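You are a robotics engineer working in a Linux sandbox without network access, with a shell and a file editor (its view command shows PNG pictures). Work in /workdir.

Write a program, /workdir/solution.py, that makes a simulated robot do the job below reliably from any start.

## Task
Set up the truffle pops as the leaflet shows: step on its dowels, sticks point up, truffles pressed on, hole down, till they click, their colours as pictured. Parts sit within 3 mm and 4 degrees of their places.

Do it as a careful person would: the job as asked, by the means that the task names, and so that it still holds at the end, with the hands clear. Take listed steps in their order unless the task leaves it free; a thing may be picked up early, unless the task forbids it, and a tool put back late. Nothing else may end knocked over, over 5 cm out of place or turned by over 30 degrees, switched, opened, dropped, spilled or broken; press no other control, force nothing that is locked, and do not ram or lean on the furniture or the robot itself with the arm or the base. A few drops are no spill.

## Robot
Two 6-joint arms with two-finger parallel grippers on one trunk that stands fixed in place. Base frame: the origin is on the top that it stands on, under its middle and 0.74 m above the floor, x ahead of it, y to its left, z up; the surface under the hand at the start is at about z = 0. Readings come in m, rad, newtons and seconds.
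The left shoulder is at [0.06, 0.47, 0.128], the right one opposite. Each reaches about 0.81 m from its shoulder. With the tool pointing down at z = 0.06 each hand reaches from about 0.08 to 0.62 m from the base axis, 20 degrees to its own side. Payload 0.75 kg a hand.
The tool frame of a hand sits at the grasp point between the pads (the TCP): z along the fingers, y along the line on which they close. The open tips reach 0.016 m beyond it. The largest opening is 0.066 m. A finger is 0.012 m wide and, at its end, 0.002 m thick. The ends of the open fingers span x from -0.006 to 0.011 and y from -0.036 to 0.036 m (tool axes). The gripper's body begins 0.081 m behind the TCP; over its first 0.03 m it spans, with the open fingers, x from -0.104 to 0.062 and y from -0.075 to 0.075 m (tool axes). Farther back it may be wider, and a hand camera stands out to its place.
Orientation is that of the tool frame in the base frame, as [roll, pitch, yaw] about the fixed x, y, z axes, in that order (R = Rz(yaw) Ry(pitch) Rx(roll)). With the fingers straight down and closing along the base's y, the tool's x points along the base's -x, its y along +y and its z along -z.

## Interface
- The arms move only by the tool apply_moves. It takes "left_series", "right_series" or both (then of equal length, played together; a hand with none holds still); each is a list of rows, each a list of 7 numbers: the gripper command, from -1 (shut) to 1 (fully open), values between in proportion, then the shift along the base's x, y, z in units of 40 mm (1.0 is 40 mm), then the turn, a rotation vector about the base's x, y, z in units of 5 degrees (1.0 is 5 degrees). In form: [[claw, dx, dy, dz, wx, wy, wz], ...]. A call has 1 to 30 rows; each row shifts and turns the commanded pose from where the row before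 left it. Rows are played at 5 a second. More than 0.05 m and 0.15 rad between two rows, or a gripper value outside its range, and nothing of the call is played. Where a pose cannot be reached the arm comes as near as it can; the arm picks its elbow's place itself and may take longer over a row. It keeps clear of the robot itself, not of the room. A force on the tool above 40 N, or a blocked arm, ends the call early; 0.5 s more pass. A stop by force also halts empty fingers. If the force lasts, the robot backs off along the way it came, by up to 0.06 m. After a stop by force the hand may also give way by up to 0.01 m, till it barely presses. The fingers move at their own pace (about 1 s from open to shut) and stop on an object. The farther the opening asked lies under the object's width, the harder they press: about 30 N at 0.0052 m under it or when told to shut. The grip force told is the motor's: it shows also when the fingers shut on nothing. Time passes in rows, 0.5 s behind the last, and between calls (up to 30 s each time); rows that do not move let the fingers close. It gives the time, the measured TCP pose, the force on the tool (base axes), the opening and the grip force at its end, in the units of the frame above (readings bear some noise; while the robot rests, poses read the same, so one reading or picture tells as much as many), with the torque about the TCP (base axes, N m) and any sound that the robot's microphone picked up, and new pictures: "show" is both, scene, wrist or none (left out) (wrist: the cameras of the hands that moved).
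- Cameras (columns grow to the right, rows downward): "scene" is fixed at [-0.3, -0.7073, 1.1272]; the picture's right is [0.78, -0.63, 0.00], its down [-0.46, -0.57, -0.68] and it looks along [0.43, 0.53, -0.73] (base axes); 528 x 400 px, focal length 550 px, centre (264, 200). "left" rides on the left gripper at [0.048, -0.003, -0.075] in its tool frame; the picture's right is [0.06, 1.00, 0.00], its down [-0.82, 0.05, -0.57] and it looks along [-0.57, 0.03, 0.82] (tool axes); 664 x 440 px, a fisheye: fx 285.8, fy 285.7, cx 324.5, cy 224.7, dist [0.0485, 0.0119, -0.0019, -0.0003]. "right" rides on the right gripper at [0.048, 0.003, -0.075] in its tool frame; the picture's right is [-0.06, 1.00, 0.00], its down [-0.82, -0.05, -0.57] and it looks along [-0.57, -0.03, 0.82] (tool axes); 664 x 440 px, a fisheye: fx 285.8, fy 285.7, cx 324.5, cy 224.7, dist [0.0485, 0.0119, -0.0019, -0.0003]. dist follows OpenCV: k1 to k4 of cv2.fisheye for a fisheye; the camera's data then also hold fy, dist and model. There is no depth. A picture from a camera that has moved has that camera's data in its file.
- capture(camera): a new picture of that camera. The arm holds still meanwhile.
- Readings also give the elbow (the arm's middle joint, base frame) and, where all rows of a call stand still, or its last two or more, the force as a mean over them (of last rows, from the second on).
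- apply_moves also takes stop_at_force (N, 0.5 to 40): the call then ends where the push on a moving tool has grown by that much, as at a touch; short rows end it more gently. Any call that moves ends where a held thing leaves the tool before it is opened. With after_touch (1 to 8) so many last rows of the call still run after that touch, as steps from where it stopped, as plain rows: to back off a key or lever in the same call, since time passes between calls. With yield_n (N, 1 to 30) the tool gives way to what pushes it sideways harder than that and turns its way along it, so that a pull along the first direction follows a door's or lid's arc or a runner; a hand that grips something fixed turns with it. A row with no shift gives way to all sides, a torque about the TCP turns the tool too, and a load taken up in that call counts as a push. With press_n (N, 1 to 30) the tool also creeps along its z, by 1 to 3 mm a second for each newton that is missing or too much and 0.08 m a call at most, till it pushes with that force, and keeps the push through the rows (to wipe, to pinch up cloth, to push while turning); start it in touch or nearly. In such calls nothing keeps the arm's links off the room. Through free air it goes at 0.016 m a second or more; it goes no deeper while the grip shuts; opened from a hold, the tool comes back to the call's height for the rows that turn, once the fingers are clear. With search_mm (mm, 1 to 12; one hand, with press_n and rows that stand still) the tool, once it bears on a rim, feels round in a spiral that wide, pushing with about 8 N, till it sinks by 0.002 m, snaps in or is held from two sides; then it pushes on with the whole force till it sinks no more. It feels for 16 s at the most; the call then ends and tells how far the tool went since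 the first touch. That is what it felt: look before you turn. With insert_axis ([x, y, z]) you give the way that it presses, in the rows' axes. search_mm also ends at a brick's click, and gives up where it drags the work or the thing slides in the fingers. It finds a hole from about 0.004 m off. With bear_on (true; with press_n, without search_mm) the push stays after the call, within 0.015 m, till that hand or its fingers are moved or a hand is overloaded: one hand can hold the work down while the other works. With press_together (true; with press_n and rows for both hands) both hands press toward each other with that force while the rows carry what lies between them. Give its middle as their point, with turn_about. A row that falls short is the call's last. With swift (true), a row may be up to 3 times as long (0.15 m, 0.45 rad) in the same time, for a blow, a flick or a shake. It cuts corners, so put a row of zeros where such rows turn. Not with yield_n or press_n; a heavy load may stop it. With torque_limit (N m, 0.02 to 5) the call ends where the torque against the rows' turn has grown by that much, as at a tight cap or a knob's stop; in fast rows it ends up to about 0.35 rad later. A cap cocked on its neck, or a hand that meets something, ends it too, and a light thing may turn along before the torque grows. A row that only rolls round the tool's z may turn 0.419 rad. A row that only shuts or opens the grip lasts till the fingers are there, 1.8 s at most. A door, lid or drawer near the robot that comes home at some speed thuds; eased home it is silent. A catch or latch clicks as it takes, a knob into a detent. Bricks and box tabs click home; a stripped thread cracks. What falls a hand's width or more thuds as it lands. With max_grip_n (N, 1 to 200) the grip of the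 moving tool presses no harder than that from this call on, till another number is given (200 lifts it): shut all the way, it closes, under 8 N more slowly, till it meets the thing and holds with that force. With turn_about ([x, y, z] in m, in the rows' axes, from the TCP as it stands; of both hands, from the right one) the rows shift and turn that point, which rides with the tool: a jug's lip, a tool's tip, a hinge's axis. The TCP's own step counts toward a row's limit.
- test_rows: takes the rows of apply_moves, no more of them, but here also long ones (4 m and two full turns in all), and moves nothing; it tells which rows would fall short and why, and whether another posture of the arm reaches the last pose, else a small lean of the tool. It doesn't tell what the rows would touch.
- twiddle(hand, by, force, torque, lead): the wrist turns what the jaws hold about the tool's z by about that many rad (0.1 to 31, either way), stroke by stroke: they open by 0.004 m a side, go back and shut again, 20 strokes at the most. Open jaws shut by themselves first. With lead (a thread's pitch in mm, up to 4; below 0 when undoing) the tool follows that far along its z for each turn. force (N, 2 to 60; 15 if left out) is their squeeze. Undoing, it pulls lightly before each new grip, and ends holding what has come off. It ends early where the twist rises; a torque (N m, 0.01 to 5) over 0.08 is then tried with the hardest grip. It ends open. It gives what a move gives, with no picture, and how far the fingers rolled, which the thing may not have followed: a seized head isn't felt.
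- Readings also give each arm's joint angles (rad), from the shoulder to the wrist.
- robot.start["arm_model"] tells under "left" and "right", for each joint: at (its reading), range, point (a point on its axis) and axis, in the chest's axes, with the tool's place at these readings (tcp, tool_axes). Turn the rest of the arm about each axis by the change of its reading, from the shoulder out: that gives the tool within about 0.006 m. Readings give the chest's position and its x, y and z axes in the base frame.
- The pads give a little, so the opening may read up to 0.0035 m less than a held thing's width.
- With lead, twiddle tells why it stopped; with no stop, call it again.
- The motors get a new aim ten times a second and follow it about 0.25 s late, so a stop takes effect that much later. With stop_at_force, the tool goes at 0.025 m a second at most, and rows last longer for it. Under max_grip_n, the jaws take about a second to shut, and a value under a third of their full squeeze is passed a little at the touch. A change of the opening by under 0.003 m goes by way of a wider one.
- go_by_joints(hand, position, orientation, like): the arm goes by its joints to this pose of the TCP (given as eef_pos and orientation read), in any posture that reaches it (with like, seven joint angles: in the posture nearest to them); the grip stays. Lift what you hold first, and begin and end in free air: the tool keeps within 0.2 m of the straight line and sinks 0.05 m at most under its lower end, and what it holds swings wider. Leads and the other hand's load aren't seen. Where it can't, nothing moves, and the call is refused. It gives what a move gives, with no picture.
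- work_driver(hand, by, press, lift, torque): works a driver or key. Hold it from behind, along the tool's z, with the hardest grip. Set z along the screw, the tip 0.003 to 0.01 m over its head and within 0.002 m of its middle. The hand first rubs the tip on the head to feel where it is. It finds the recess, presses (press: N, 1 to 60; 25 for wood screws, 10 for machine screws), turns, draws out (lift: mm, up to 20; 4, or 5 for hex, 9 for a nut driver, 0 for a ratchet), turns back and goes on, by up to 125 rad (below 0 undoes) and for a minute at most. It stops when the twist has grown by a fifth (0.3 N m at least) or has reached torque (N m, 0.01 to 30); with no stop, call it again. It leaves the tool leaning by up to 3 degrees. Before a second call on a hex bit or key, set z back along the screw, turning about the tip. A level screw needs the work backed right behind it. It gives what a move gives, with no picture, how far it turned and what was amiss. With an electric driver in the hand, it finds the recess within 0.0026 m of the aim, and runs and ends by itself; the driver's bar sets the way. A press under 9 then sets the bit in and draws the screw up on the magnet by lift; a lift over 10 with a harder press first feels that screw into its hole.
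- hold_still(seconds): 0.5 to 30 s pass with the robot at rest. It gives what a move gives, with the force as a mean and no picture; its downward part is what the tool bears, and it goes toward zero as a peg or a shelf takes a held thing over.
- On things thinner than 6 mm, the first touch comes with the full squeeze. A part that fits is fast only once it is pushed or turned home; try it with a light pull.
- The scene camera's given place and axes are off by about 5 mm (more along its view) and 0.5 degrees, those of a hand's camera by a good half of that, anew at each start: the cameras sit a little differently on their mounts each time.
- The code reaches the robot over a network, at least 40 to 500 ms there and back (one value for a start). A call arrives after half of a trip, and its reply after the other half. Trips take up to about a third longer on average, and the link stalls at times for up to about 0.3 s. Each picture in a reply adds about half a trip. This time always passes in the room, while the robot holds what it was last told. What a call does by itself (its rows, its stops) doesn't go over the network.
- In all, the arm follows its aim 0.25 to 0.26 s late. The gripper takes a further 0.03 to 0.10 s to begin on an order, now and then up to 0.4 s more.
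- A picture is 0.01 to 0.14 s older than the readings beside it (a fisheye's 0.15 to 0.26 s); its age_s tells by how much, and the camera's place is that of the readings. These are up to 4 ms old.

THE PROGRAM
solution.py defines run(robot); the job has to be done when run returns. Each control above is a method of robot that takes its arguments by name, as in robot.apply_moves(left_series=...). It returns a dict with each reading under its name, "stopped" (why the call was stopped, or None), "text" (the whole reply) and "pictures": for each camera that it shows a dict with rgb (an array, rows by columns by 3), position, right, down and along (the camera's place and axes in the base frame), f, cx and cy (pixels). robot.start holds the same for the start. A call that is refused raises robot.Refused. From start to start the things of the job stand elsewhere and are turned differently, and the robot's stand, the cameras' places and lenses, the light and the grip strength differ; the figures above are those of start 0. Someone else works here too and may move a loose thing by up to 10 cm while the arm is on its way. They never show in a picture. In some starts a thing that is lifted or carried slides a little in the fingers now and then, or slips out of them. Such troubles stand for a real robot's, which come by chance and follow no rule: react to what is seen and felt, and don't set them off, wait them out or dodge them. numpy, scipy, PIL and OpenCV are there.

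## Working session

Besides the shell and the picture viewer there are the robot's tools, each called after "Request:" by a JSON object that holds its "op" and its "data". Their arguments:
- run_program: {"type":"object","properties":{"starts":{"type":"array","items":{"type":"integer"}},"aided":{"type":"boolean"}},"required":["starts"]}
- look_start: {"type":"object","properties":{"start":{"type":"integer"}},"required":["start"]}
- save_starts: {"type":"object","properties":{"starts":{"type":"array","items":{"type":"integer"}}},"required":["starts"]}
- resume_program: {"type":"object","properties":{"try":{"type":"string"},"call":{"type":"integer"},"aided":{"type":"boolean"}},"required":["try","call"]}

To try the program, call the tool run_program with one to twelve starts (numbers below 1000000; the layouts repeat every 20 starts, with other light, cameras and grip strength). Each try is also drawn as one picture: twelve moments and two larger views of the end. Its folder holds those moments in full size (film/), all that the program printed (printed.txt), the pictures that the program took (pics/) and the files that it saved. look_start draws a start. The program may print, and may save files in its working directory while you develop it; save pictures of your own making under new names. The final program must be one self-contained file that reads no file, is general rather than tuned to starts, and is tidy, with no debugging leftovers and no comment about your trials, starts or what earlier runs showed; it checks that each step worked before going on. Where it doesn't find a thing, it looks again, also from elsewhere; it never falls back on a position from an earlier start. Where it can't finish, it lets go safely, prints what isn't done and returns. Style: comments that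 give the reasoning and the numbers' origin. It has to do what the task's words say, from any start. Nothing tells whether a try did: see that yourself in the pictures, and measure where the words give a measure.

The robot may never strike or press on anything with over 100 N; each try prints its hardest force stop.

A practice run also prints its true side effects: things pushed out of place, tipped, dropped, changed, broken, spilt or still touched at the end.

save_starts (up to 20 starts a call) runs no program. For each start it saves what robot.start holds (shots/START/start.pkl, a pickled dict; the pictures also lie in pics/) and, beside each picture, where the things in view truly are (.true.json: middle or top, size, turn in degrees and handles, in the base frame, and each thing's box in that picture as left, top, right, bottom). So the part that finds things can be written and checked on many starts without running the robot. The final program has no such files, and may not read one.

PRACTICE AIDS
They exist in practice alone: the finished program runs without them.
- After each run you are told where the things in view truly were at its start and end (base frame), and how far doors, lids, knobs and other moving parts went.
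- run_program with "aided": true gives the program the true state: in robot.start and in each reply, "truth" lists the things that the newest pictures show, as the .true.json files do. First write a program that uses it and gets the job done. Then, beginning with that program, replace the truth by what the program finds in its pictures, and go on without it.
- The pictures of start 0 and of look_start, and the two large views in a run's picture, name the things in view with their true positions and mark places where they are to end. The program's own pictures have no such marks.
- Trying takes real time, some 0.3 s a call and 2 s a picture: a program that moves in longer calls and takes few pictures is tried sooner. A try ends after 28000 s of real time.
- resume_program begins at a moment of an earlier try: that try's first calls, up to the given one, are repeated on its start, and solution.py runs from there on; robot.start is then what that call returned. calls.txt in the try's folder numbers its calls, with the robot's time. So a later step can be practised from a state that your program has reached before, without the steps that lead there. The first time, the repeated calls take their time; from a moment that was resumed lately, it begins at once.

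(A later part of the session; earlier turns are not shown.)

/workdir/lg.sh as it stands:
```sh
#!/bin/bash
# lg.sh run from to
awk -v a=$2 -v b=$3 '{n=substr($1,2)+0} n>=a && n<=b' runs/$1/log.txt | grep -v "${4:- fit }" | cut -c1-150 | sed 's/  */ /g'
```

Request:
{"op": "run_program", "data": {"starts": [20,21,22,30,35,37,38,39,25,28,33,34], "aided": true}}

```text
start 20: the program ran to its end; ended at 1833 s after 757 calls; force stops 0; side effects: none; picture: runs/017_start20/film.png
truly, at the start (base frame, m): pop stand middle [0.2, 0.093, 0.034], turned -141.0 degrees; upper step middle [0.461, 0.28, 0.029], turned 89.0 degrees; pop stick middle [0.309, 0.363, 0.07], turned -90.0 degrees; pop stick middle [0.309, 0.321, 0.07], turned -90.0 degrees; pop stick middle [0.309, 0.279, 0.07], turned -90.0 degrees; pop stick middle [0.309, 0.237, 0.07], turned -90.0 degrees; pop stick middle [0.359, 0.363, 0.07], turned -90.0 degrees; pop stick middle [0.359, 0.321, 0.07], turned -90.0 degrees; pop stick middle [0.359, 0.279, 0.07], turned -90.0 degrees; pop stick middle [0.359, 0.237, 0.07], turned -90.0 degrees; raspberry truffle middle [0.365, -0.386, 0.015], turned -128.0 degrees; cocoa truffle middle [0.254, -0.232, 0.03], turned -154.0 degrees; almond truffle middle [0.401, -0.022, 0.029], turned 13.0 degrees; raspberry truffle middle [0.395, 0.052, 0.029], turned -178.0 degrees; almond truffle middle [0.445, -0.147, 0.029], turned -86.0 degrees; raspberry truffle middle [0.381, -0.154, 0.033], turned 136.0 degrees
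truly, at the end (base frame, m): pop stand middle [0.2, 0.093, 0.034], turned -141.0 degrees; upper step middle [0.219, 0.07, 0.055], turned 39.0 degrees; pop stick middle [0.162, 0.097, 0.072], turned -161.0 degrees; pop stick middle [0.199, 0.053, 0.102], turned -75.0 degrees; pop stick middle [0.283, 0.12, 0.102], turned -95.0 degrees; pop stick middle [0.118, 0.065, 0.072], turned -126.0 degrees; pop stick middle [0.246, 0.165, 0.072], turned -141.0 degrees; pop stick middle [0.204, 0.131, 0.072], turned -81.0 degrees; pop stick middle [0.241, 0.088, 0.102], turned -143.0 degrees; pop stick middle [0.157, 0.019, 0.102], turned -95.0 degrees; raspberry truffle middle [0.117, 0.065, 0.121], turned -58.0 degrees; cocoa truffle middle [0.202, 0.051, 0.151], turned -83.0 degrees; almond truffle middle [0.284, 0.118, 0.151], turned 8.0 degrees; raspberry truffle middle [0.243, 0.088, 0.151], turned 117.0 degrees; almond truffle middle [0.159, 0.019, 0.151], turned -66.0 degrees; raspberry truffle middle [0.247, 0.163, 0.121], turned -146.0 degrees
Setback: dropped.
The stick has slipped out of the left hand.
Setback: the left hand missed the fallen stick.
Setback: stopped in row 5 (left hand): the held thing left the tool; the commanded pose is now the measured one.
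The stick has slipped out of the left hand.
Setback: no stick is seen upright at place 2.
Setback: no stick is seen upright at place 2.
Setback: no stick is seen upright at place 2.
The truffle pops are set up.

start 21: the program ran to its end; ended at 1642 s after 563 calls; force stops 0; side effects: none; picture: runs/017_start21/film.png
truly, at the start (base frame, m): pop stand middle [0.199, -0.004, 0.034], turned -64.0 degrees; upper step middle [0.434, 0.062, 0.029], turned -99.0 degrees; pop stick middle [0.303, 0.301, 0.07], turned -91.0 degrees; pop stick middle [0.302, 0.259, 0.07], turned -91.0 degrees; pop stick middle [0.301, 0.217, 0.07], turned -91.0 degrees; pop stick middle [0.301, 0.175, 0.07], turned -91.0 degrees; pop stick middle [0.353, 0.301, 0.07], turned -91.0 degrees; pop stick middle [0.352, 0.259, 0.07], turned -91.0 degrees; pop stick middle [0.351, 0.217, 0.07], turned -91.0 degrees; pop stick middle [0.351, 0.175, 0.07], turned -91.0 degrees; raspberry truffle middle [0.229, -0.343, 0.029], turned -91.0 degrees; cocoa truffle middle [0.225, -0.232, 0.029], turned -146.0 degrees; almond truffle middle [0.244, -0.483, 0.016], turned -33.0 degrees; raspberry truffle middle [0.42, -0.323, 0.029], turned 4.0 degrees; almond truffle middle [0.162, -0.207, 0.029], turned -166.0 degrees; raspberry truffle middle [0.317, -0.289, 0.033], turned -78.0 degrees
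truly, at the end (base frame, m): pop stand middle [0.199, -0.004, 0.034], turned -64.0 degrees; upper step middle [0.225, 0.009, 0.055], turned -64.0 degrees; pop stick middle [0.259, -0.063, 0.102], turned -94.0 degrees; pop stick middle [0.237, -0.014, 0.102], turned -103.0 degrees; pop stick middle [0.214, 0.031, 0.102], turned -95.0 degrees; pop stick middle [0.191, 0.083, 0.102], turned -111.0 degrees; pop stick middle [0.209, -0.088, 0.072], turned -79.0 degrees; pop stick middle [0.186, -0.041, 0.072], turned -80.0 degrees; raspberry truffle middle [0.21, -0.087, 0.121], turned 160.0 degrees; cocoa truffle middle [0.157, 0.009, 0.121], turned -89.0 degrees; almond truffle middle [0.188, -0.042, 0.121], turned 145.0 degrees; raspberry truffle middle [0.136, 0.06, 0.121], turned 47.0 degrees; almond truffle middle [0.192, 0.085, 0.151], turned 158.0 degrees; raspberry truffle middle [0.215, 0.029, 0.151], turned 43.0 degrees; cocoa truffle middle [0.237, -0.011, 0.151], turned 13.0 degrees; almond truffle middle [0.258, -0.061, 0.151], turned -42.0 degrees
Setback: dropped.
The stick has slipped out of the left hand.
The truffle pops are set up.

start 22: the program ran to its end; ended at 2042 s after 769 calls; force stops 0; side effects: none; picture: runs/017_start22/film.png
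truly, at the start (base frame, m): pop stand middle [0.165, 0.086, 0.034], turned 101.0 degrees; upper step middle [0.384, 0.056, 0.029], turned -90.0 degrees; pop stick middle [0.304, 0.359, 0.07], turned -90.0 degrees; pop stick middle [0.304, 0.317, 0.07], turned -90.0 degrees; pop stick middle [0.304, 0.275, 0.07], turned -90.0 degrees; pop stick middle [0.304, 0.233, 0.07], turned -90.0 degrees; pop stick middle [0.354, 0.359, 0.07], turned -90.0 degrees; pop stick middle [0.354, 0.317, 0.07], turned -90.0 degrees; pop stick middle [0.354, 0.275, 0.07], turned -90.0 degrees; pop stick middle [0.354, 0.233, 0.07], turned -90.0 degrees; raspberry truffle middle [0.318, 0.129, 0.029], turned -83.0 degrees; cocoa truffle middle [0.471, -0.196, 0.029], turned -165.0 degrees; almond truffle middle [0.196, -0.219, 0.029], turned 51.0 degrees; raspberry truffle middle [0.297, -0.312, 0.033], turned -71.0 degrees; almond truffle middle [0.455, -0.289, 0.029], turned 159.0 degrees; raspberry truffle middle [0.201, -0.435, 0.015], turned 172.0 degrees
truly, at the end (base frame, m): pop stand middle [0.164, 0.086, 0.034], turned 100.0 degrees; upper step middle [0.134, 0.081, 0.054], turned -80.0 degrees; pop stick middle [0.116, 0.162, 0.1], turned -155.0 degrees; pop stick middle [0.126, 0.108, 0.101], turned -92.0 degrees; pop stick middle [0.204, 0.012, 0.075], turned -86.0 degrees; pop stick middle [0.194, 0.065, 0.074], turned -112.0 degrees; pop stick middle [0.184, 0.119, 0.073], turned -125.0 degrees; pop stick middle [0.135, 0.055, 0.102], turned -92.0 degrees; pop stick middle [0.145, 0.002, 0.102], turned -89.0 degrees; raspberry truffle middle [0.131, 0.055, 0.151], turned -101.0 degrees; cocoa truffle middle [0.121, 0.109, 0.15], turned -63.0 degrees; almond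 truffle middle [0.141, 0.003, 0.152], turned 96.0 degrees; raspberry truffle middle [0.17, 0.173, 0.121], turned 94.0 degrees; almond truffle middle [0.18, 0.12, 0.122], turned 67.0 degrees; raspberry truffle middle [0.202, 0.012, 0.124], turned -39.0 degrees; cocoa truffle middle [0.189, 0.066, 0.123], turned -117.0 degrees
Setback: dropped.
The stick has slipped out of the left hand.
Setback: the left hand missed the fallen stick.
Setback: the left hand missed the fallen stick.
Setback: the left hand missed the fallen stick.
Setback: the left hand missed the fallen stick.
Setback: the left hand missed the fallen stick.
Setback: the left hand missed the fallen stick.
Setback: the left hand missed the fallen stick.
Setback: the right arm fell short.
The truffle pops are set up.

start 30: the program ran to its end; ended at 279 s after 87 calls; force stops 0; side effects: none; picture: runs/017_start30/film.png
truly, at the start (base frame, m): pop stand middle [0.228, -0.041, 0.033], turned -1.0 degrees; upper step middle [0.435, 0.018, 0.029], turned -90.0 degrees; pop stick middle [0.356, 0.321, 0.07], turned -90.0 degrees; pop stick middle [0.355, 0.279, 0.07], turned -90.0 degrees; pop stick middle [0.355, 0.237, 0.07], turned -90.0 degrees; pop stick middle [0.355, 0.195, 0.07], turned -90.0 degrees; pop stick middle [0.406, 0.321, 0.07], turned -90.0 degrees; pop stick middle [0.405, 0.279, 0.07], turned -90.0 degrees; pop stick middle [0.405, 0.237, 0.07], turned -90.0 degrees; pop stick middle [0.405, 0.195, 0.07], turned -90.0 degrees; raspberry truffle middle [0.229, 0.15, 0.029], turned -41.0 degrees; cocoa truffle middle [0.391, -0.264, 0.033], turned 61.0 degrees; almond truffle middle [0.325, -0.431, 0.015], turned -21.0 degrees; raspberry truffle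 middle [0.492, -0.391, 0.029], turned 4.0 degrees; almond truffle middle [0.286, -0.311, 0.029], turned -7.0 degrees; raspberry truffle middle [0.374, -0.43, 0.015], turned 141.0 degrees
truly, at the end (base frame, m): pop stand middle [0.228, -0.041, 0.033], turned -1.0 degrees; upper step middle [0.249, 0.294, 0.029], turned -88.0 degrees; pop stick middle [0.356, 0.321, 0.07], turned -90.0 degrees; pop stick middle [0.355, 0.279, 0.07], turned -90.0 degrees; pop stick middle [0.355, 0.237, 0.07], turned -90.0 degrees; pop stick middle [0.355, 0.195, 0.07], turned -90.0 degrees; pop stick middle [0.405, 0.237, 0.07], turned -90.0 degrees; pop stick middle [0.405, 0.195, 0.07], turned -90.0 degrees; raspberry truffle middle [0.229, 0.15, 0.029], turned -41.0 degrees; cocoa truffle middle [0.391, -0.264, 0.033], turned 61.0 degrees; almond truffle middle [0.325, -0.431, 0.015], turned -21.0 degrees; raspberry truffle middle [0.492, -0.391, 0.029], turned 4.0 degrees; almond truffle middle [0.286, -0.311, 0.029], turned -7.0 degrees; raspberry truffle middle [0.374, -0.43, 0.015], turned 141.0 degrees; cocoa truffle middle [0.499, -0.132, 0.029], turned -121.0 degrees; almond truffle middle [0.485, -0.198, 0.029], turned -105.0 degrees
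Setback: the dowels are out of reach.
Setback: the dowels are out of reach.
Setback: the dowels are out of reach.
Setback: the dowels are out of reach.
Setback: the dowels are out of reach.
Setback: the dowels are out of reach.
Setback: the dowels are out of reach.
Setback: the dowels are out of reach.
Setback: the dowels are out of reach.
Setback: the dowels are out of reach.
Setback: the dowels are out of reach.
Setback: the dowels are out of reach.
Setback: stopped in row 22 (left hand): the held thing left the tool; the commanded pose is now the measured one.
The step has slipped out of the left hand.
Not done: the step isn't on its dowels; place 1 has no stick; place 2 has no stick; place 3 has no stick; place 4 has no stick; place 5 has no stick; place 6 has no stick; place 7 has no stick; place 8 has no stick; place 1 has no truffle; place 2 has no truffle; place 3 has no truffle; place 4 has no truffle; place 5 has no truffle; place 6 has no truffle; place 7 has no truffle; place 8 has no truffle; the pops aren't checked.

start 35: the program ran to its end; ended at 1355 s after 467 calls; force stops 0; side effects: none; picture: runs/017_start35/film.png
truly, at the start (base frame, m): pop stand middle [0.21, 0.027, 0.034], turned 27.0 degrees; upper step middle [0.383, 0.034, 0.029], turned -91.0 degrees; pop stick middle [0.306, 0.338, 0.07], turned -91.0 degrees; pop stick middle [0.305, 0.296, 0.07], turned -91.0 degrees; pop stick middle [0.305, 0.254, 0.07], turned -91.0 degrees; pop stick middle [0.305, 0.212, 0.07], turned -91.0 degrees; pop stick middle [0.356, 0.337, 0.07], turned -91.0 degrees; pop stick middle [0.355, 0.295, 0.07], turned -91.0 degrees; pop stick middle [0.355, 0.253, 0.07], turned -91.0 degrees; pop stick middle [0.354, 0.211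, 0.07], turned -91.0 degrees; raspberry truffle middle [0.421, -0.131, 0.029], turned 38.0 degrees; cocoa truffle middle [0.318, -0.202, 0.033], turned -132.0 degrees; almond truffle middle [0.434, -0.205, 0.029], turned -47.0 degrees; raspberry truffle middle [0.161, -0.104, 0.029], turned -169.0 degrees; almond truffle middle [0.207, -0.187, 0.03], turned 136.0 degrees; raspberry truffle middle [0.239, -0.298, 0.029], turned -82.0 degrees
truly, at the end (base frame, m): pop stand middle [0.209, 0.027, 0.034], turned 27.0 degrees; upper step middle [0.196, 0.053, 0.055], turned -153.0 degrees; pop stick middle [0.151, -0.034, 0.072], turned -108.0 degrees; pop stick middle [0.198, -0.01, 0.072], turned -122.0 degrees; pop stick middle [0.293, 0.039, 0.072], turned -144.0 degrees; pop stick middle [0.245, 0.014, 0.072], turned -79.0 degrees; pop stick middle [0.267, 0.09, 0.102], turned 10.0 degrees; pop stick middle [0.123, 0.018, 0.102], turned 5.0 degrees; raspberry truffle middle [0.292, 0.041, 0.121], turned 94.0 degrees; cocoa truffle middle [0.217, 0.068, 0.151], turned -123.0 degrees; almond truffle middle [0.121, 0.019, 0.151], turned -33.0 degrees; raspberry truffle middle [0.17, 0.044, 0.151], turned 115.0 degrees; almond truffle middle [0.265, 0.091, 0.151], turned -77.0 degrees; raspberry truffle middle [0.153, -0.033, 0.121], turned 170.0 degrees; cocoa truffle middle [0.196, -0.008, 0.121], turned -155.0 degrees; almond truffle middle [0.243, 0.015, 0.121], turned 47.0 degrees
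Setback: dropped.
The stick has slipped out of the left hand.
The truffle pops are set up.

start 37: the program ran to its end; ended at 1451 s after 557 calls; force stops 0; side effects: none; picture: runs/017_start37/film.png
truly, at the start (base frame, m): pop stand middle [0.216, 0.113, 0.034], turned -68.0 degrees; upper step middle [0.479, 0.195, 0.029], turned 93.0 degrees; pop stick middle [0.359, 0.363, 0.07], turned -90.0 degrees; pop stick middle [0.359, 0.321, 0.07], turned -90.0 degrees; pop stick middle [0.359, 0.279, 0.07], turned -90.0 degrees; pop stick middle [0.359, 0.237, 0.07], turned -90.0 degrees; pop stick middle [0.409, 0.363, 0.07], turned -90.0 degrees; pop stick middle [0.409, 0.321, 0.07], turned -90.0 degrees; pop stick middle [0.409, 0.279, 0.07], turned -90.0 degrees; pop stick middle [0.409, 0.237, 0.07], turned -90.0 degrees; raspberry truffle middle [0.344, -0.178, 0.033], turned -107.0 degrees; cocoa truffle middle [0.243, -0.056, 0.029], turned -26.0 degrees; almond truffle middle [0.449, -0.487, 0.016], turned 53.0 degrees; raspberry truffle middle [0.422, -0.032, 0.029], turned -107.0 degrees; almond truffle middle [0.483, -0.132, 0.029], turned -74.0 degrees; raspberry truffle middle [0.393, -0.248, 0.033], turned 178.0 degrees
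truly, at the end (base frame, m): pop stand middle [0.216, 0.113, 0.034], turned -68.0 degrees; upper step middle [0.243, 0.124, 0.055], turned 112.0 degrees; pop stick middle [0.212, 0.198, 0.102], turned -128.0 degrees; pop stick middle [0.22, 0.029, 0.072], turned -98.0 degrees; pop stick middle [0.158, 0.179, 0.072], turned -158.0 degrees; pop stick middle [0.272, 0.05, 0.102], turned -83.0 degrees; raspberry truffle middle [0.158, 0.181, 0.121], turned -11.0 degrees; cocoa truffle middle [0.18, 0.124, 0.121], turned -48.0 degrees; almond truffle middle [0.202, 0.08, 0.121], turned -57.0 degrees; raspberry truffle middle [0.232, 0.153, 0.151], turned -117.0 degrees; almond truffle middle [0.211, 0.196, 0.151], turned -69.0 degrees; raspberry truffle middle [0.22, 0.03, 0.121], turned -145.0 degrees; cocoa truffle middle [0.256, 0.097, 0.151], turned -79.0 degrees; almond truffle middle [0.27, 0.051, 0.151], turned -116.0 degrees; stick holder middle [0.376, 0.302, 0.028], turned -90.0 degrees; chilling tray middle [0.389, -0.208, 0.02], turned -90.0 degrees
Setback: dropped.
The truffle has slipped out of the left hand.
The truffle pops are set up.

start 38: the program ran to its end; ended at 941 s after 388 calls; force stops 0; side effects: none; picture: runs/017_start38/film.png
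truly, at the start (base frame, m): pop stand middle [0.227, -0.036, 0.034], turned -62.0 degrees; upper step middle [0.492, -0.044, 0.029], turned 93.0 degrees; pop stick middle [0.35, 0.273, 0.07], turned -90.0 degrees; pop stick middle [0.35, 0.231, 0.07], turned -90.0 degrees; pop stick middle [0.35, 0.189, 0.07], turned -90.0 degrees; pop stick middle [0.35, 0.147, 0.07], turned -90.0 degrees; pop stick middle [0.4, 0.273, 0.07], turned -90.0 degrees; pop stick middle [0.4, 0.231, 0.07], turned -90.0 degrees; pop stick middle [0.4, 0.189, 0.07], turned -90.0 degrees; pop stick middle [0.4, 0.147, 0.07], turned -90.0 degrees; raspberry truffle middle [0.275, -0.197, 0.029], turned -130.0 degrees; cocoa truffle middle [0.466, -0.205, 0.03], turned -27.0 degrees; almond truffle middle [0.493, -0.442, 0.029], turned -47.0 degrees; raspberry truffle middle [0.398, -0.438, 0.03], turned 103.0 degrees; almond truffle middle [0.368, -0.335, 0.033], turned -15.0 degrees; raspberry truffle middle [0.226, -0.28, 0.029], turned 148.0 degrees
truly, at the end (base frame, m): pop stand middle [0.227, -0.037, 0.034], turned -62.0 degrees; upper step middle [0.253, -0.023, 0.055], turned 118.0 degrees; pop stick middle [0.289, -0.093, 0.102], turned -110.0 degrees; pop stick middle [0.264, -0.046, 0.102], turned -135.0 degrees; pop stick middle [0.239, 0.002, 0.102], turned -108.0 degrees; pop stick middle [0.214, 0.05, 0.102], turned -107.0 degrees; pop stick middle [0.239, -0.121, 0.072], turned -137.0 degrees; pop stick middle [0.215, -0.072, 0.072], turned -122.0 degrees; pop stick middle [0.191, -0.026, 0.072], turned -107.0 degrees; pop stick middle [0.162, 0.023, 0.072], turned -122.0 degrees; raspberry truffle middle [0.238, 0.004, 0.151], turned -27.0 degrees; cocoa truffle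 middle [0.193, -0.027, 0.121], turned 44.0 degrees; almond truffle middle [0.216, -0.07, 0.121], turned -3.0 degrees; raspberry truffle middle [0.239, -0.12, 0.121], turned 87.0 degrees; almond truffle middle [0.213, 0.052, 0.151], turned 28.0 degrees; raspberry truffle middle [0.16, 0.023, 0.121], turned 132.0 degrees
Setback: dropped.
The stick has slipped out of the left hand.
The truffle pops are set up.

start 39: the program ran to its end; ended at 1587 s after 612 calls; force stops 12, the hardest at 44 N; side effects: pop sheet is still touched; pop ball1 is still touched; picture: runs/017_start39/film.png
truly, at the start (base frame, m): pop stand middle [0.212, -0.045, 0.034], turned -122.0 degrees; upper step middle [0.437, -0.042, 0.029], turned -90.0 degrees; pop stick middle [0.355, 0.261, 0.07], turned -90.0 degrees; pop stick middle [0.356, 0.219, 0.07], turned -90.0 degrees; pop stick middle [0.356, 0.177, 0.07], turned -90.0 degrees; pop stick middle [0.356, 0.135, 0.07], turned -90.0 degrees; pop stick middle [0.405, 0.261, 0.07], turned -90.0 degrees; pop stick middle [0.406, 0.219, 0.07], turned -90.0 degrees; pop stick middle [0.406, 0.177, 0.07], turned -90.0 degrees; pop stick middle [0.406, 0.135, 0.07], turned -90.0 degrees; raspberry truffle middle [0.281, -0.355, 0.029], turned -170.0 degrees; cocoa truffle middle [0.28, -0.231, 0.029], turned -127.0 degrees; almond truffle middle [0.498, -0.134, 0.029], turned 119.0 degrees; raspberry truffle middle [0.36, -0.417, 0.033], turned -89.0 degrees; almond truffle middle [0.292, -0.417, 0.029], turned -106.0 degrees; raspberry truffle middle [0.479, -0.315, 0.029], turned 106.0 degrees
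truly, at the end (base frame, m): pop stand middle [0.212, -0.045, 0.034], turned -122.0 degrees; upper step middle [0.236, -0.06, 0.055], turned -122.0 degrees; pop stick middle [0.195, -0.127, 0.102], turned -92.0 degrees; pop stick middle [0.224, -0.083, 0.102], turned -117.0 degrees; pop stick middle [0.25, -0.035, 0.102], turned -121.0 degrees; pop stick middle [0.277, 0.01, 0.102], turned -112.0 degrees; pop stick middle [0.144, -0.098, 0.072], turned -139.0 degrees; pop stick middle [0.173, -0.052, 0.072], turned -122.0 degrees; pop stick middle [0.203, -0.009, 0.072], turned 81.0 degrees; pop stick middle [0.231, 0.04, 0.072], turned -93.0 degrees; raspberry truffle middle [0.233, 0.041, 0.121], turned 126.0 degrees; cocoa truffle middle [0.367, -0.245, 0.046], turned -147.0 degrees; almond truffle middle [0.275, 0.01, 0.151], turned 172.0 degrees; raspberry truffle middle [0.367, -0.412, 0.033], turned -91.0 degrees; almond truffle middle [0.292, -0.417, 0.029], turned -106.0 degrees; raspberry truffle middle [0.25, -0.033, 0.151], turned 165.0 degrees
Setback: dropped.
The stick has slipped out of the left hand.
Setback: the truffle doesn't click.
Setback: the truffle doesn't click.
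Setback: the truffle doesn't click.
Setback: stopped in row 3 (right hand): the force on the tool passed its limit at 43 N (the readings are from after the stop); the commanded pose is now the measured one.
Setback: stopped in row 3 (right hand): the force on the tool passed its limit at 43 N (the readings are from after the stop); the commanded pose is now the measured one.
Setback: stopped in row 3 (right hand): the force on the tool passed its limit at 42 N (the readings are from after the stop); the commanded pose is now the measured one.
Setback: stopped in row 3 (right hand): the force on the tool passed its limit at 41 N (the readings are from after the stop); the commanded pose is now the measured one.
Setback: stopped in row 3 (right hand): the force on the tool passed its limit at 42 N (the readings are from after the stop); the commanded pose is now the measured one.
Setback: stopped in row 2 (right hand): the force on the tool passed its limit at 43 N (the readings are from after the stop); the commanded pose is now the measured one.
Setback: stopped in row 3 (right hand): the force on the tool passed its limit at 44 N (the readings are from after the stop); the commanded pose is now the measured one.
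Setback: stopped in row 3 (right hand): the force on the tool passed its limit at 42 N (the readings are from after the stop); the commanded pose is now the measured one.
Setback: stopped in row 3 (right hand): the force on the tool passed its limit at 42 N (the readings are from after the stop); the commanded pose is now the measured one.
Setback: stopped in row 2 (right hand): the force on the tool passed its limit at 43 N (the readings are from after the stop); the commanded pose is now the measured one.
Setback: stopped in row 3 (right hand): the force on the tool passed its limit at 41 N (the readings are from after the stop); the commanded pose is now the measured one.
Setback: stopped in row 3 (right hand): the force on the tool passed its limit at 43 N (the readings are from after the stop); the commanded pose is now the measured one.
Not done: place 6 has no truffle; place 7 has no truffle; place 8 has no truffle; the pops aren't checked.

start 25: the program ran to its end; ended at 1603 s after 595 calls; force stops 0; side effects: none; picture: runs/017_start25/film.png
truly, at the start (base frame, m): pop stand middle [0.227, -0.013, 0.033], turned 154.0 degrees; upper step middle [0.424, 0.002, 0.029], turned -91.0 degrees; pop stick middle [0.352, 0.307, 0.07], turned -91.0 degrees; pop stick middle [0.351, 0.265, 0.07], turned -91.0 degrees; pop stick middle [0.35, 0.223, 0.07], turned -91.0 degrees; pop stick middle [0.349, 0.181, 0.07], turned -91.0 degrees; pop stick middle [0.402, 0.305, 0.07], turned -91.0 degrees; pop stick middle [0.401, 0.263, 0.07], turned -91.0 degrees; pop stick middle [0.4, 0.221, 0.07], turned -91.0 degrees; pop stick middle [0.399, 0.179, 0.07], turned -91.0 degrees; raspberry truffle middle [0.474, -0.163, 0.029],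 turned 39.0 degrees; cocoa truffle middle [0.495, -0.316, 0.029], turned 113.0 degrees; almond truffle middle [0.284, -0.191, 0.03], turned 161.0 degrees; raspberry truffle middle [0.399, -0.475, 0.016], turned 75.0 degrees; almond truffle middle [0.218, -0.142, 0.029], turned -149.0 degrees; raspberry truffle middle [0.355, -0.261, 0.033], turned 142.0 degrees
truly, at the end (base frame, m): pop stand middle [0.227, -0.013, 0.033], turned 154.0 degrees; upper step middle [0.214, -0.039, 0.054], turned -26.0 degrees; pop stick middle [0.284, -0.073, 0.102], turned -145.0 degrees; pop stick middle [0.236, -0.049, 0.101], turned -121.0 degrees; pop stick middle [0.187, -0.026, 0.1], turned -130.0 degrees; pop stick middle [0.139, -0.003, 0.099], turned -131.0 degrees; pop stick middle [0.312, -0.022, 0.072], turned -116.0 degrees; pop stick middle [0.263, 0.001, 0.072], turned -103.0 degrees; pop stick middle [0.215, 0.025, 0.071], turned -101.0 degrees; raspberry truffle middle [0.233, -0.048, 0.151], turned 126.0 degrees; cocoa truffle middle [0.495, -0.316, 0.029], turned 113.0 degrees; almond truffle middle [0.282, -0.073, 0.151], turned 166.0 degrees; raspberry truffle middle [0.399, -0.475, 0.016], turned 75.0 degrees; almond truffle middle [0.136, -0.002, 0.149], turned -174.0 degrees; raspberry truffle middle [0.165, 0.052, 0.119], turned 175.0 degrees; cocoa truffle middle [0.185, -0.025, 0.15], turned 20.0 degrees
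Not done: place 5 has no truffle; place 6 has no truffle; place 7 has no truffle; the pops aren't checked.

start 28: the program ran to its end; ended at 1327 s after 549 calls; force stops 0; side effects: none; picture: runs/017_start28/film.png
truly, at the start (base frame, m): pop stand middle [0.182, 0.135, 0.034], turned 107.0 degrees; upper step middle [0.389, 0.01, 0.029], turned -90.0 degrees; pop stick middle [0.309, 0.313, 0.07], turned -90.0 degrees; pop stick middle [0.309, 0.271, 0.07], turned -90.0 degrees; pop stick middle [0.309, 0.229, 0.07], turned -90.0 degrees; pop stick middle [0.309, 0.187, 0.07], turned -90.0 degrees; pop stick middle [0.359, 0.313, 0.07], turned -90.0 degrees; pop stick middle [0.359, 0.271, 0.07], turned -90.0 degrees; pop stick middle [0.359, 0.229, 0.07], turned -90.0 degrees; pop stick middle [0.359, 0.187, 0.07], turned -90.0 degrees; raspberry truffle middle [0.425, -0.223, 0.029], turned 41.0 degrees; cocoa truffle middle [0.322, -0.118, 0.03], turned 36.0 degrees; almond truffle middle [0.182, -0.117, 0.029], turned -83.0 degrees; raspberry truffle middle [0.332, 0.104, 0.029], turned 128.0 degrees; almond truffle middle [0.341, -0.438, 0.015], turned 110.0 degrees; raspberry truffle middle [0.239, -0.075, 0.029], turned 119.0 degrees
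truly, at the end (base frame, m): pop stand middle [0.182, 0.135, 0.034], turned 107.0 degrees; upper step middle [0.154, 0.126, 0.055], turned -73.0 degrees; pop stick middle [0.128, 0.204, 0.102], turned 161.0 degrees; pop stick middle [0.144, 0.152, 0.102], turned -110.0 degrees; pop stick middle [0.233, 0.066, 0.072], turned -107.0 degrees; pop stick middle [0.215, 0.118, 0.072], turned -111.0 degrees; pop stick middle [0.2, 0.169, 0.072], turned -108.0 degrees; pop stick middle [0.16, 0.1, 0.102], turned 6.0 degrees; pop stick middle [0.175, 0.049, 0.102], turned -83.0 degrees; raspberry truffle middle [0.232, 0.066, 0.122], turned -50.0 degrees; cocoa truffle middle [0.141, 0.153, 0.151], turned -100.0 degrees; almond truffle middle [0.126, 0.205, 0.151], turned 9.0 degrees; raspberry truffle middle [0.157, 0.1, 0.151], turned 114.0 degrees; almond truffle middle [0.197, 0.17, 0.121], turned -145.0 degrees; raspberry truffle middle [0.182, 0.222, 0.121], turned 28.0 degrees; cocoa truffle middle [0.213, 0.118, 0.121], turned -139.0 degrees
Setback: the step isn't where it was.
Setback: dropped.
The stick has slipped out of the left hand.
Setback: no hand can take the fallen stick.
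Setback: no hand can take the fallen stick.
Setback: no hand can take the fallen stick.
Setback: no hand can take the fallen stick.
Setback: no hand can take the fallen stick.
The truffle pops are set up.

start 33: the program ran to its end; ended at 2585 s after 661 calls; force stops 0; side effects: none; picture: runs/017_start33/film.png
truly, at the start (base frame, m): pop stand middle [0.21, 0.04, 0.033], turned 136.0 degrees; upper step middle [0.464, 0.047, 0.029], turned -115.0 degrees; pop stick middle [0.357, 0.356, 0.07], turned -90.0 degrees; pop stick middle [0.357, 0.314, 0.07], turned -90.0 degrees; pop stick middle [0.357, 0.272, 0.07], turned -90.0 degrees; pop stick middle [0.357, 0.23, 0.07], turned -90.0 degrees; pop stick middle [0.407, 0.356, 0.07], turned -90.0 degrees; pop stick middle [0.407, 0.314, 0.07], turned -90.0 degrees; pop stick middle [0.407, 0.272, 0.07], turned -90.0 degrees; pop stick middle [0.407, 0.23, 0.07], turned -90.0 degrees; raspberry truffle middle [0.357, -0.217, 0.033], turned -58.0 degrees; cocoa truffle middle [0.259, -0.289, 0.029], turned 165.0 degrees; almond truffle middle [0.492, -0.264, 0.029], turned 17.0 degrees; raspberry truffle middle [0.299, -0.127, 0.029], turned -107.0 degrees; almond truffle middle [0.437, -0.272, 0.033], turned -54.0 degrees; raspberry truffle middle [0.498, -0.176, 0.029], turned 112.0 degrees
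truly, at the end (base frame, m): pop stand middle [0.18, 0.061, 0.032], turned 136.0 degrees; upper step middle [0.136, 0.09, 0.056], turned -36.0 degrees; pop stick middle [0.357, 0.356, 0.07], turned -90.0 degrees; pop stick middle [0.357, 0.314, 0.07], turned -90.0 degrees; pop stick middle [0.357, 0.272, 0.07], turned -90.0 degrees; pop stick middle [0.357, 0.23, 0.07], turned -90.0 degrees; pop stick middle [0.407, 0.356, 0.07], turned -90.0 degrees; pop stick middle [0.407, 0.314, 0.07], turned -90.0 degrees; pop stick middle [0.407, 0.272, 0.07], turned -90.0 degrees; pop stick middle [0.407, 0.23, 0.07], turned -90.0 degrees; raspberry truffle middle [0.357, -0.217, 0.033], turned -58.0 degrees; cocoa truffle middle [0.259, -0.289, 0.029], turned 165.0 degrees; almond truffle middle [0.492, -0.264, 0.029], turned 17.0 degrees; raspberry truffle middle [0.299, -0.127, 0.029], turned -107.0 degrees; almond truffle middle [0.437, -0.272, 0.033], turned -54.0 degrees; raspberry truffle middle [0.498, -0.176, 0.029], turned 112.0 degrees
Setback: the step doesn't go right down.
Setback: the stand isn't where it was.
Setback: the stand isn't where it was.
Setback: stopped in row 29 (right hand): the held thing left the tool; the commanded pose is now the measured one.
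The step has slipped out of the right hand.
Setback: the stand isn't to be seen.
Setback: the stand isn't to be seen.
Setback: the stand isn't to be seen.
Setback: the stand isn't to be seen.
Setback: the stand isn't to be seen.
Setback: the stand isn't to be seen.
Setback: the stand isn't to be seen.
Setback: the stand isn't to be seen.
Setback: the stand isn't to be seen.
Setback: the stand isn't to be seen.
Setback: the stand isn't to be seen.
Setback: the stand isn't to be seen.
Setback: the stand isn't to be seen.
Setback: the stand isn't to be seen.
Setback: the stand isn't to be seen.
Setback: the stand isn't to be seen.
Not done: the step isn't on its dowels; place 1 has no stick; place 2 has no stick; place 3 has no stick; place 4 has no stick; place 5 has no stick; place 6 has no stick; place 7 has no stick; place 8 has no stick; place 1 has no truffle; place 2 has no truffle; place 3 has no truffle; place 4 has no truffle; place 5 has no truffle; place 6 has no truffle; place 7 has no truffle; place 8 has no truffle; the pops aren't checked.

start 34: the program ran to its end; ended at 1190 s after 479 calls; force stops 0; side effects: none; picture: runs/017_start34/film.png
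truly, at the start (base frame, m): pop stand middle [0.289, -0.031, 0.034], turned -89.0 degrees; upper step middle [0.429, -0.028, 0.029], turned -89.0 degrees; pop stick middle [0.343, 0.273, 0.07], turned -89.0 degrees; pop stick middle [0.344, 0.231, 0.07], turned -89.0 degrees; pop stick middle [0.345, 0.189, 0.07], turned -89.0 degrees; pop stick middle [0.346, 0.147, 0.07], turned -89.0 degrees; pop stick middle [0.393, 0.274, 0.07], turned -89.0 degrees; pop stick middle [0.394, 0.232, 0.07], turned -89.0 degrees; pop stick middle [0.395, 0.19, 0.07], turned -89.0 degrees; pop stick middle [0.396, 0.148, 0.07], turned -89.0 degrees; raspberry truffle middle [0.413, -0.359, 0.033], turned 112.0 degrees; cocoa truffle middle [0.483, -0.197, 0.029], turned 74.0 degrees; almond truffle middle [0.462, -0.475, 0.015], turned -107.0 degrees; raspberry truffle middle [0.273, -0.407, 0.029], turned 174.0 degrees; almond truffle middle [0.485, -0.011, 0.029], turned -158.0 degrees; raspberry truffle middle [0.387, -0.487, 0.015], turned -122.0 degrees
truly, at the end (base frame, m): pop stand middle [0.288, -0.032, 0.034], turned -89.0 degrees; upper step middle [0.317, -0.031, 0.055], turned -89.0 degrees; pop stick middle [0.318, -0.112, 0.102], turned -89.0 degrees; pop stick middle [0.316, -0.058, 0.102], turned -115.0 degrees; pop stick middle [0.316, -0.003, 0.102], turned -104.0 degrees; pop stick middle [0.314, 0.051, 0.102], turned -104.0 degrees; pop stick middle [0.261, -0.113, 0.072], turned -134.0 degrees; pop stick middle [0.259, -0.059, 0.072], turned -119.0 degrees; pop stick middle [0.258, -0.005, 0.072], turned -104.0 degrees; pop stick middle [0.257, 0.049, 0.072], turned -118.0 degrees; raspberry truffle middle [0.316, 0.0, 0.151], turned 159.0 degrees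; cocoa truffle middle [0.331, -0.044, 0.086], turned 96.0 degrees; almond truffle middle [0.462, -0.475, 0.015], turned -107.0 degrees; raspberry truffle middle [0.273, -0.407, 0.029], turned 174.0 degrees; almond truffle middle [0.312, 0.053, 0.151], turned -111.0 degrees; raspberry truffle middle [0.387, -0.487, 0.015], turned -122.0 degrees
Setback: dropped.
The truffle has slipped out of the right hand.
Setback: the cocoa truffle isn't where it was.
Setback: no hand can take the almond truffle.
Setback: the almond truffle isn't where it was.
Setback: the almond truffle isn't where it was.
Setback: the left hand missed the truffle.
Setback: the left hand missed the truffle.
Setback: the left hand missed the truffle.
Setback: the left hand missed the truffle.
Setback: the left hand missed the truffle.
Setback: the left hand missed the truffle.
Setback: the left hand missed the truffle.
Setback: the left hand missed the truffle.
Setback: the left hand missed the truffle.
Not done: place 4 has no truffle; place 5 has no truffle; place 6 has no truffle; place 7 has no truffle; place 8 has no truffle; the pops aren't checked.
```

```bash
cd /workdir && cp -r src src017; ./lg.sh 017_start30 18 45 | cut -c1-140 | head -24; echo; ./lg.sh 017_start33 18 90 | cut -c1-140 | head -60
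```

```text
[20 75] SURVEY ['almond', 'raspberry', 'cocoa', 'almond', 'raspberry', 'cocoa', 'almond', 'raspberry'] [ 0.585 -0.131 0.064] 8 39 TRUE d[-3.
[20 75] merit 14.3
[28 97] grip step tries 3 miss [-2.6 -0.4 -2.6] opening 0.0437
[30 100] SETBACK the dowels are out of reach
[37 122] SETBACK the dowels are out of reach
[41 136] SETBACK the dowels are out of reach
[45 149] SETBACK the dowels are out of reach

[18 68] SURVEY ['almond', 'raspberry', 'cocoa', 'almond', 'raspberry', 'cocoa', 'almond', 'raspberry'] [ 0.575 -0.088 0.063] 8 64 TRUE d[ 5.
[18 68] merit 12.4
[23 82] grip step tries 1 miss [ 0.4 -0.6 -0.3] opening 0.0436
[25 85] merit 7.7
[26 90] load moved [ 2.7 0.1 -0. ] [-0.1 0.2 -0. ]
[28 94] load moved [-8.3 -1.4 2.8] [-0.5 0.7 0.4]
[28 94] settle [ 4.6 -4.9 4.7]
[29 96] load moved [-5.1 -0.6 1.1] [-0.1 0.2 0.1]
[29 96] settle [ 4.3 -3.9 2.1]
[30 98] load moved [-4.2 -0.3 0.6] [0. 0. 0.]
[30 98] settle [ 3.7 -2.6 0.1]
[31 100] settle [ 0.8 -0.4 -0.2]
[32 102] load moved [-0.3 0.6 -0.6] [ 0.3 1.6 -0.6]
[32 102] over [ 1.6 -1.9 16.8] [-0.1 0.6 -0.7] [ 0.8 -2.9 10.7] TRUE d[-6.9 8.4 -3.2] z0.067 yaw-44.0 tilt2
[32 102] MISSED step 0
[33 104] load moved [ 8.3 0.8 -1.5] [ 0.4 -0.1 -0. ]
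[34 106] settle [1. 0.4 0.4]
[35 108] load moved [-3.9 -0.2 0.4] [-0.2 -0.1 -0.1]
[35 108] settle [ 3.2 -2.8 0.8]
[36 110] load moved [-3.8 -0.3 0.5] [-0.2 0. -0. ]
[36 110] settle [ 1.8 -1.4 -0.1]
[37 112] settle [-0. 0.3 -0.1]
[38 114] load moved [ 2.3 0.2 -0.1] [ 0.3 1.2 -0.1]
[38 114] over [ 4.7 -1.4 16.2] [-0. 0.3 -0.5] [ 1.3 -2.1 10.2] TRUE d[-3.6 6.7 -2.5] z0.067 yaw-44.0 tilt2
[38 114] MISSED step 0
[39 116] load moved [ 3.6 0.4 -0.7] [ 0.2 -0.1 -0.1]
[40 118] load moved [ 2. 0.1 -0.2] [0.1 0. 0. ]
[40 118] settle [-1.4 1.9 -0.3]
[41 120] settle [-1.2 0.9 0. ]
[42 122] load moved [-3.9 -0.1 0.2] [-0.1 -0.2 -0.1]
[42 122] settle [ 3.5 -2.8 0.2]
[43 124] load moved [-2.8 -0.2 0.3] [-0.1 -0. 0. ]
[43 124] settle [ 2. -2.1 0.3]
[44 126] load moved [ 3.7 0.2 -0.3] [0.2 0.1 0.1]
[44 126] settle [-3.6 2.1 0.1]
[45 129] settle [-0.7 0.1 0. ]
[46 131] over [ 4. -0.6 15.4] [-0.2 0.2 -0.2] [ 1.2 -1.8 10.5] TRUE d[-2.3 4.6 -1.7] z0.067 yaw-44.0 tilt2
[46 131] MISSED step 0.0015
[47 133] load moved [ 6.3 0.7 -1. ] [ 0.3 -0.1 -0. ]
[48 135] load moved [ 2.9 0.1 -0.1] [-0.1 0.1 0. ]
[48 135] settle [-2.4 1.3 0. ]
[49 137] load moved [ 2. 0.1 -0.1] [-0.1 0.1 0. ]
[49 137] settle [-1.7 1.2 -0.5]
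[50 139] settle [-0.7 -0.1 0.5]
[51 141] load moved [-2. -0.1 0.3] [-0.1 0.7 -0.2]
[51 141] over [-1.3 -1.7 14.4] [-0.6 0.2 -0. ] [ 1.6 -3.4 8.4] TRUE d[ 5.7 -0.7 -0.9] z0.067 yaw-43.0 tilt3
[51 141] MISSED step -0.0015
[52 143] load moved [ 1.8 0.1 -0.1] [0.1 0.1 0.1]
[53 146] load moved [ 1.8 0. -0. ] [0. 0.1 0. ]
[53 146] settle [-3.2 0.4 -0.4]
[54 148] settle [-1.8 -1.1 -0.7]
[55 150] settle [-2.4 -0.4 -0.7]
[56 152] settle [-0.5 -2.1 -1.5]
[57 154] sight stand False bare 15 edges 0 surprise 0.0
[57 154] load moved [-1.4 -0.2 -5.5] [-0.1 0.4 0.1]
[57 154] settle [ 6.4 4.6 -6.7]
[58 156] load moved [-6.8 -0.7 1.2] [-0.3 0.1 0.1]
[58 156] settle [ 5.8 -4. 0.9]
[59 158] load moved [-10.8 -1.2 2.3] [-0.8 0.3 0.2]
[59 158] over [-13.9 -3.1 10.3] [-1.5 0.1 0.4] [1.9 2.4 1.8] TRUE d[-5.3 10.6 -2.6] z0.062 yaw-44.0 tilt1
```

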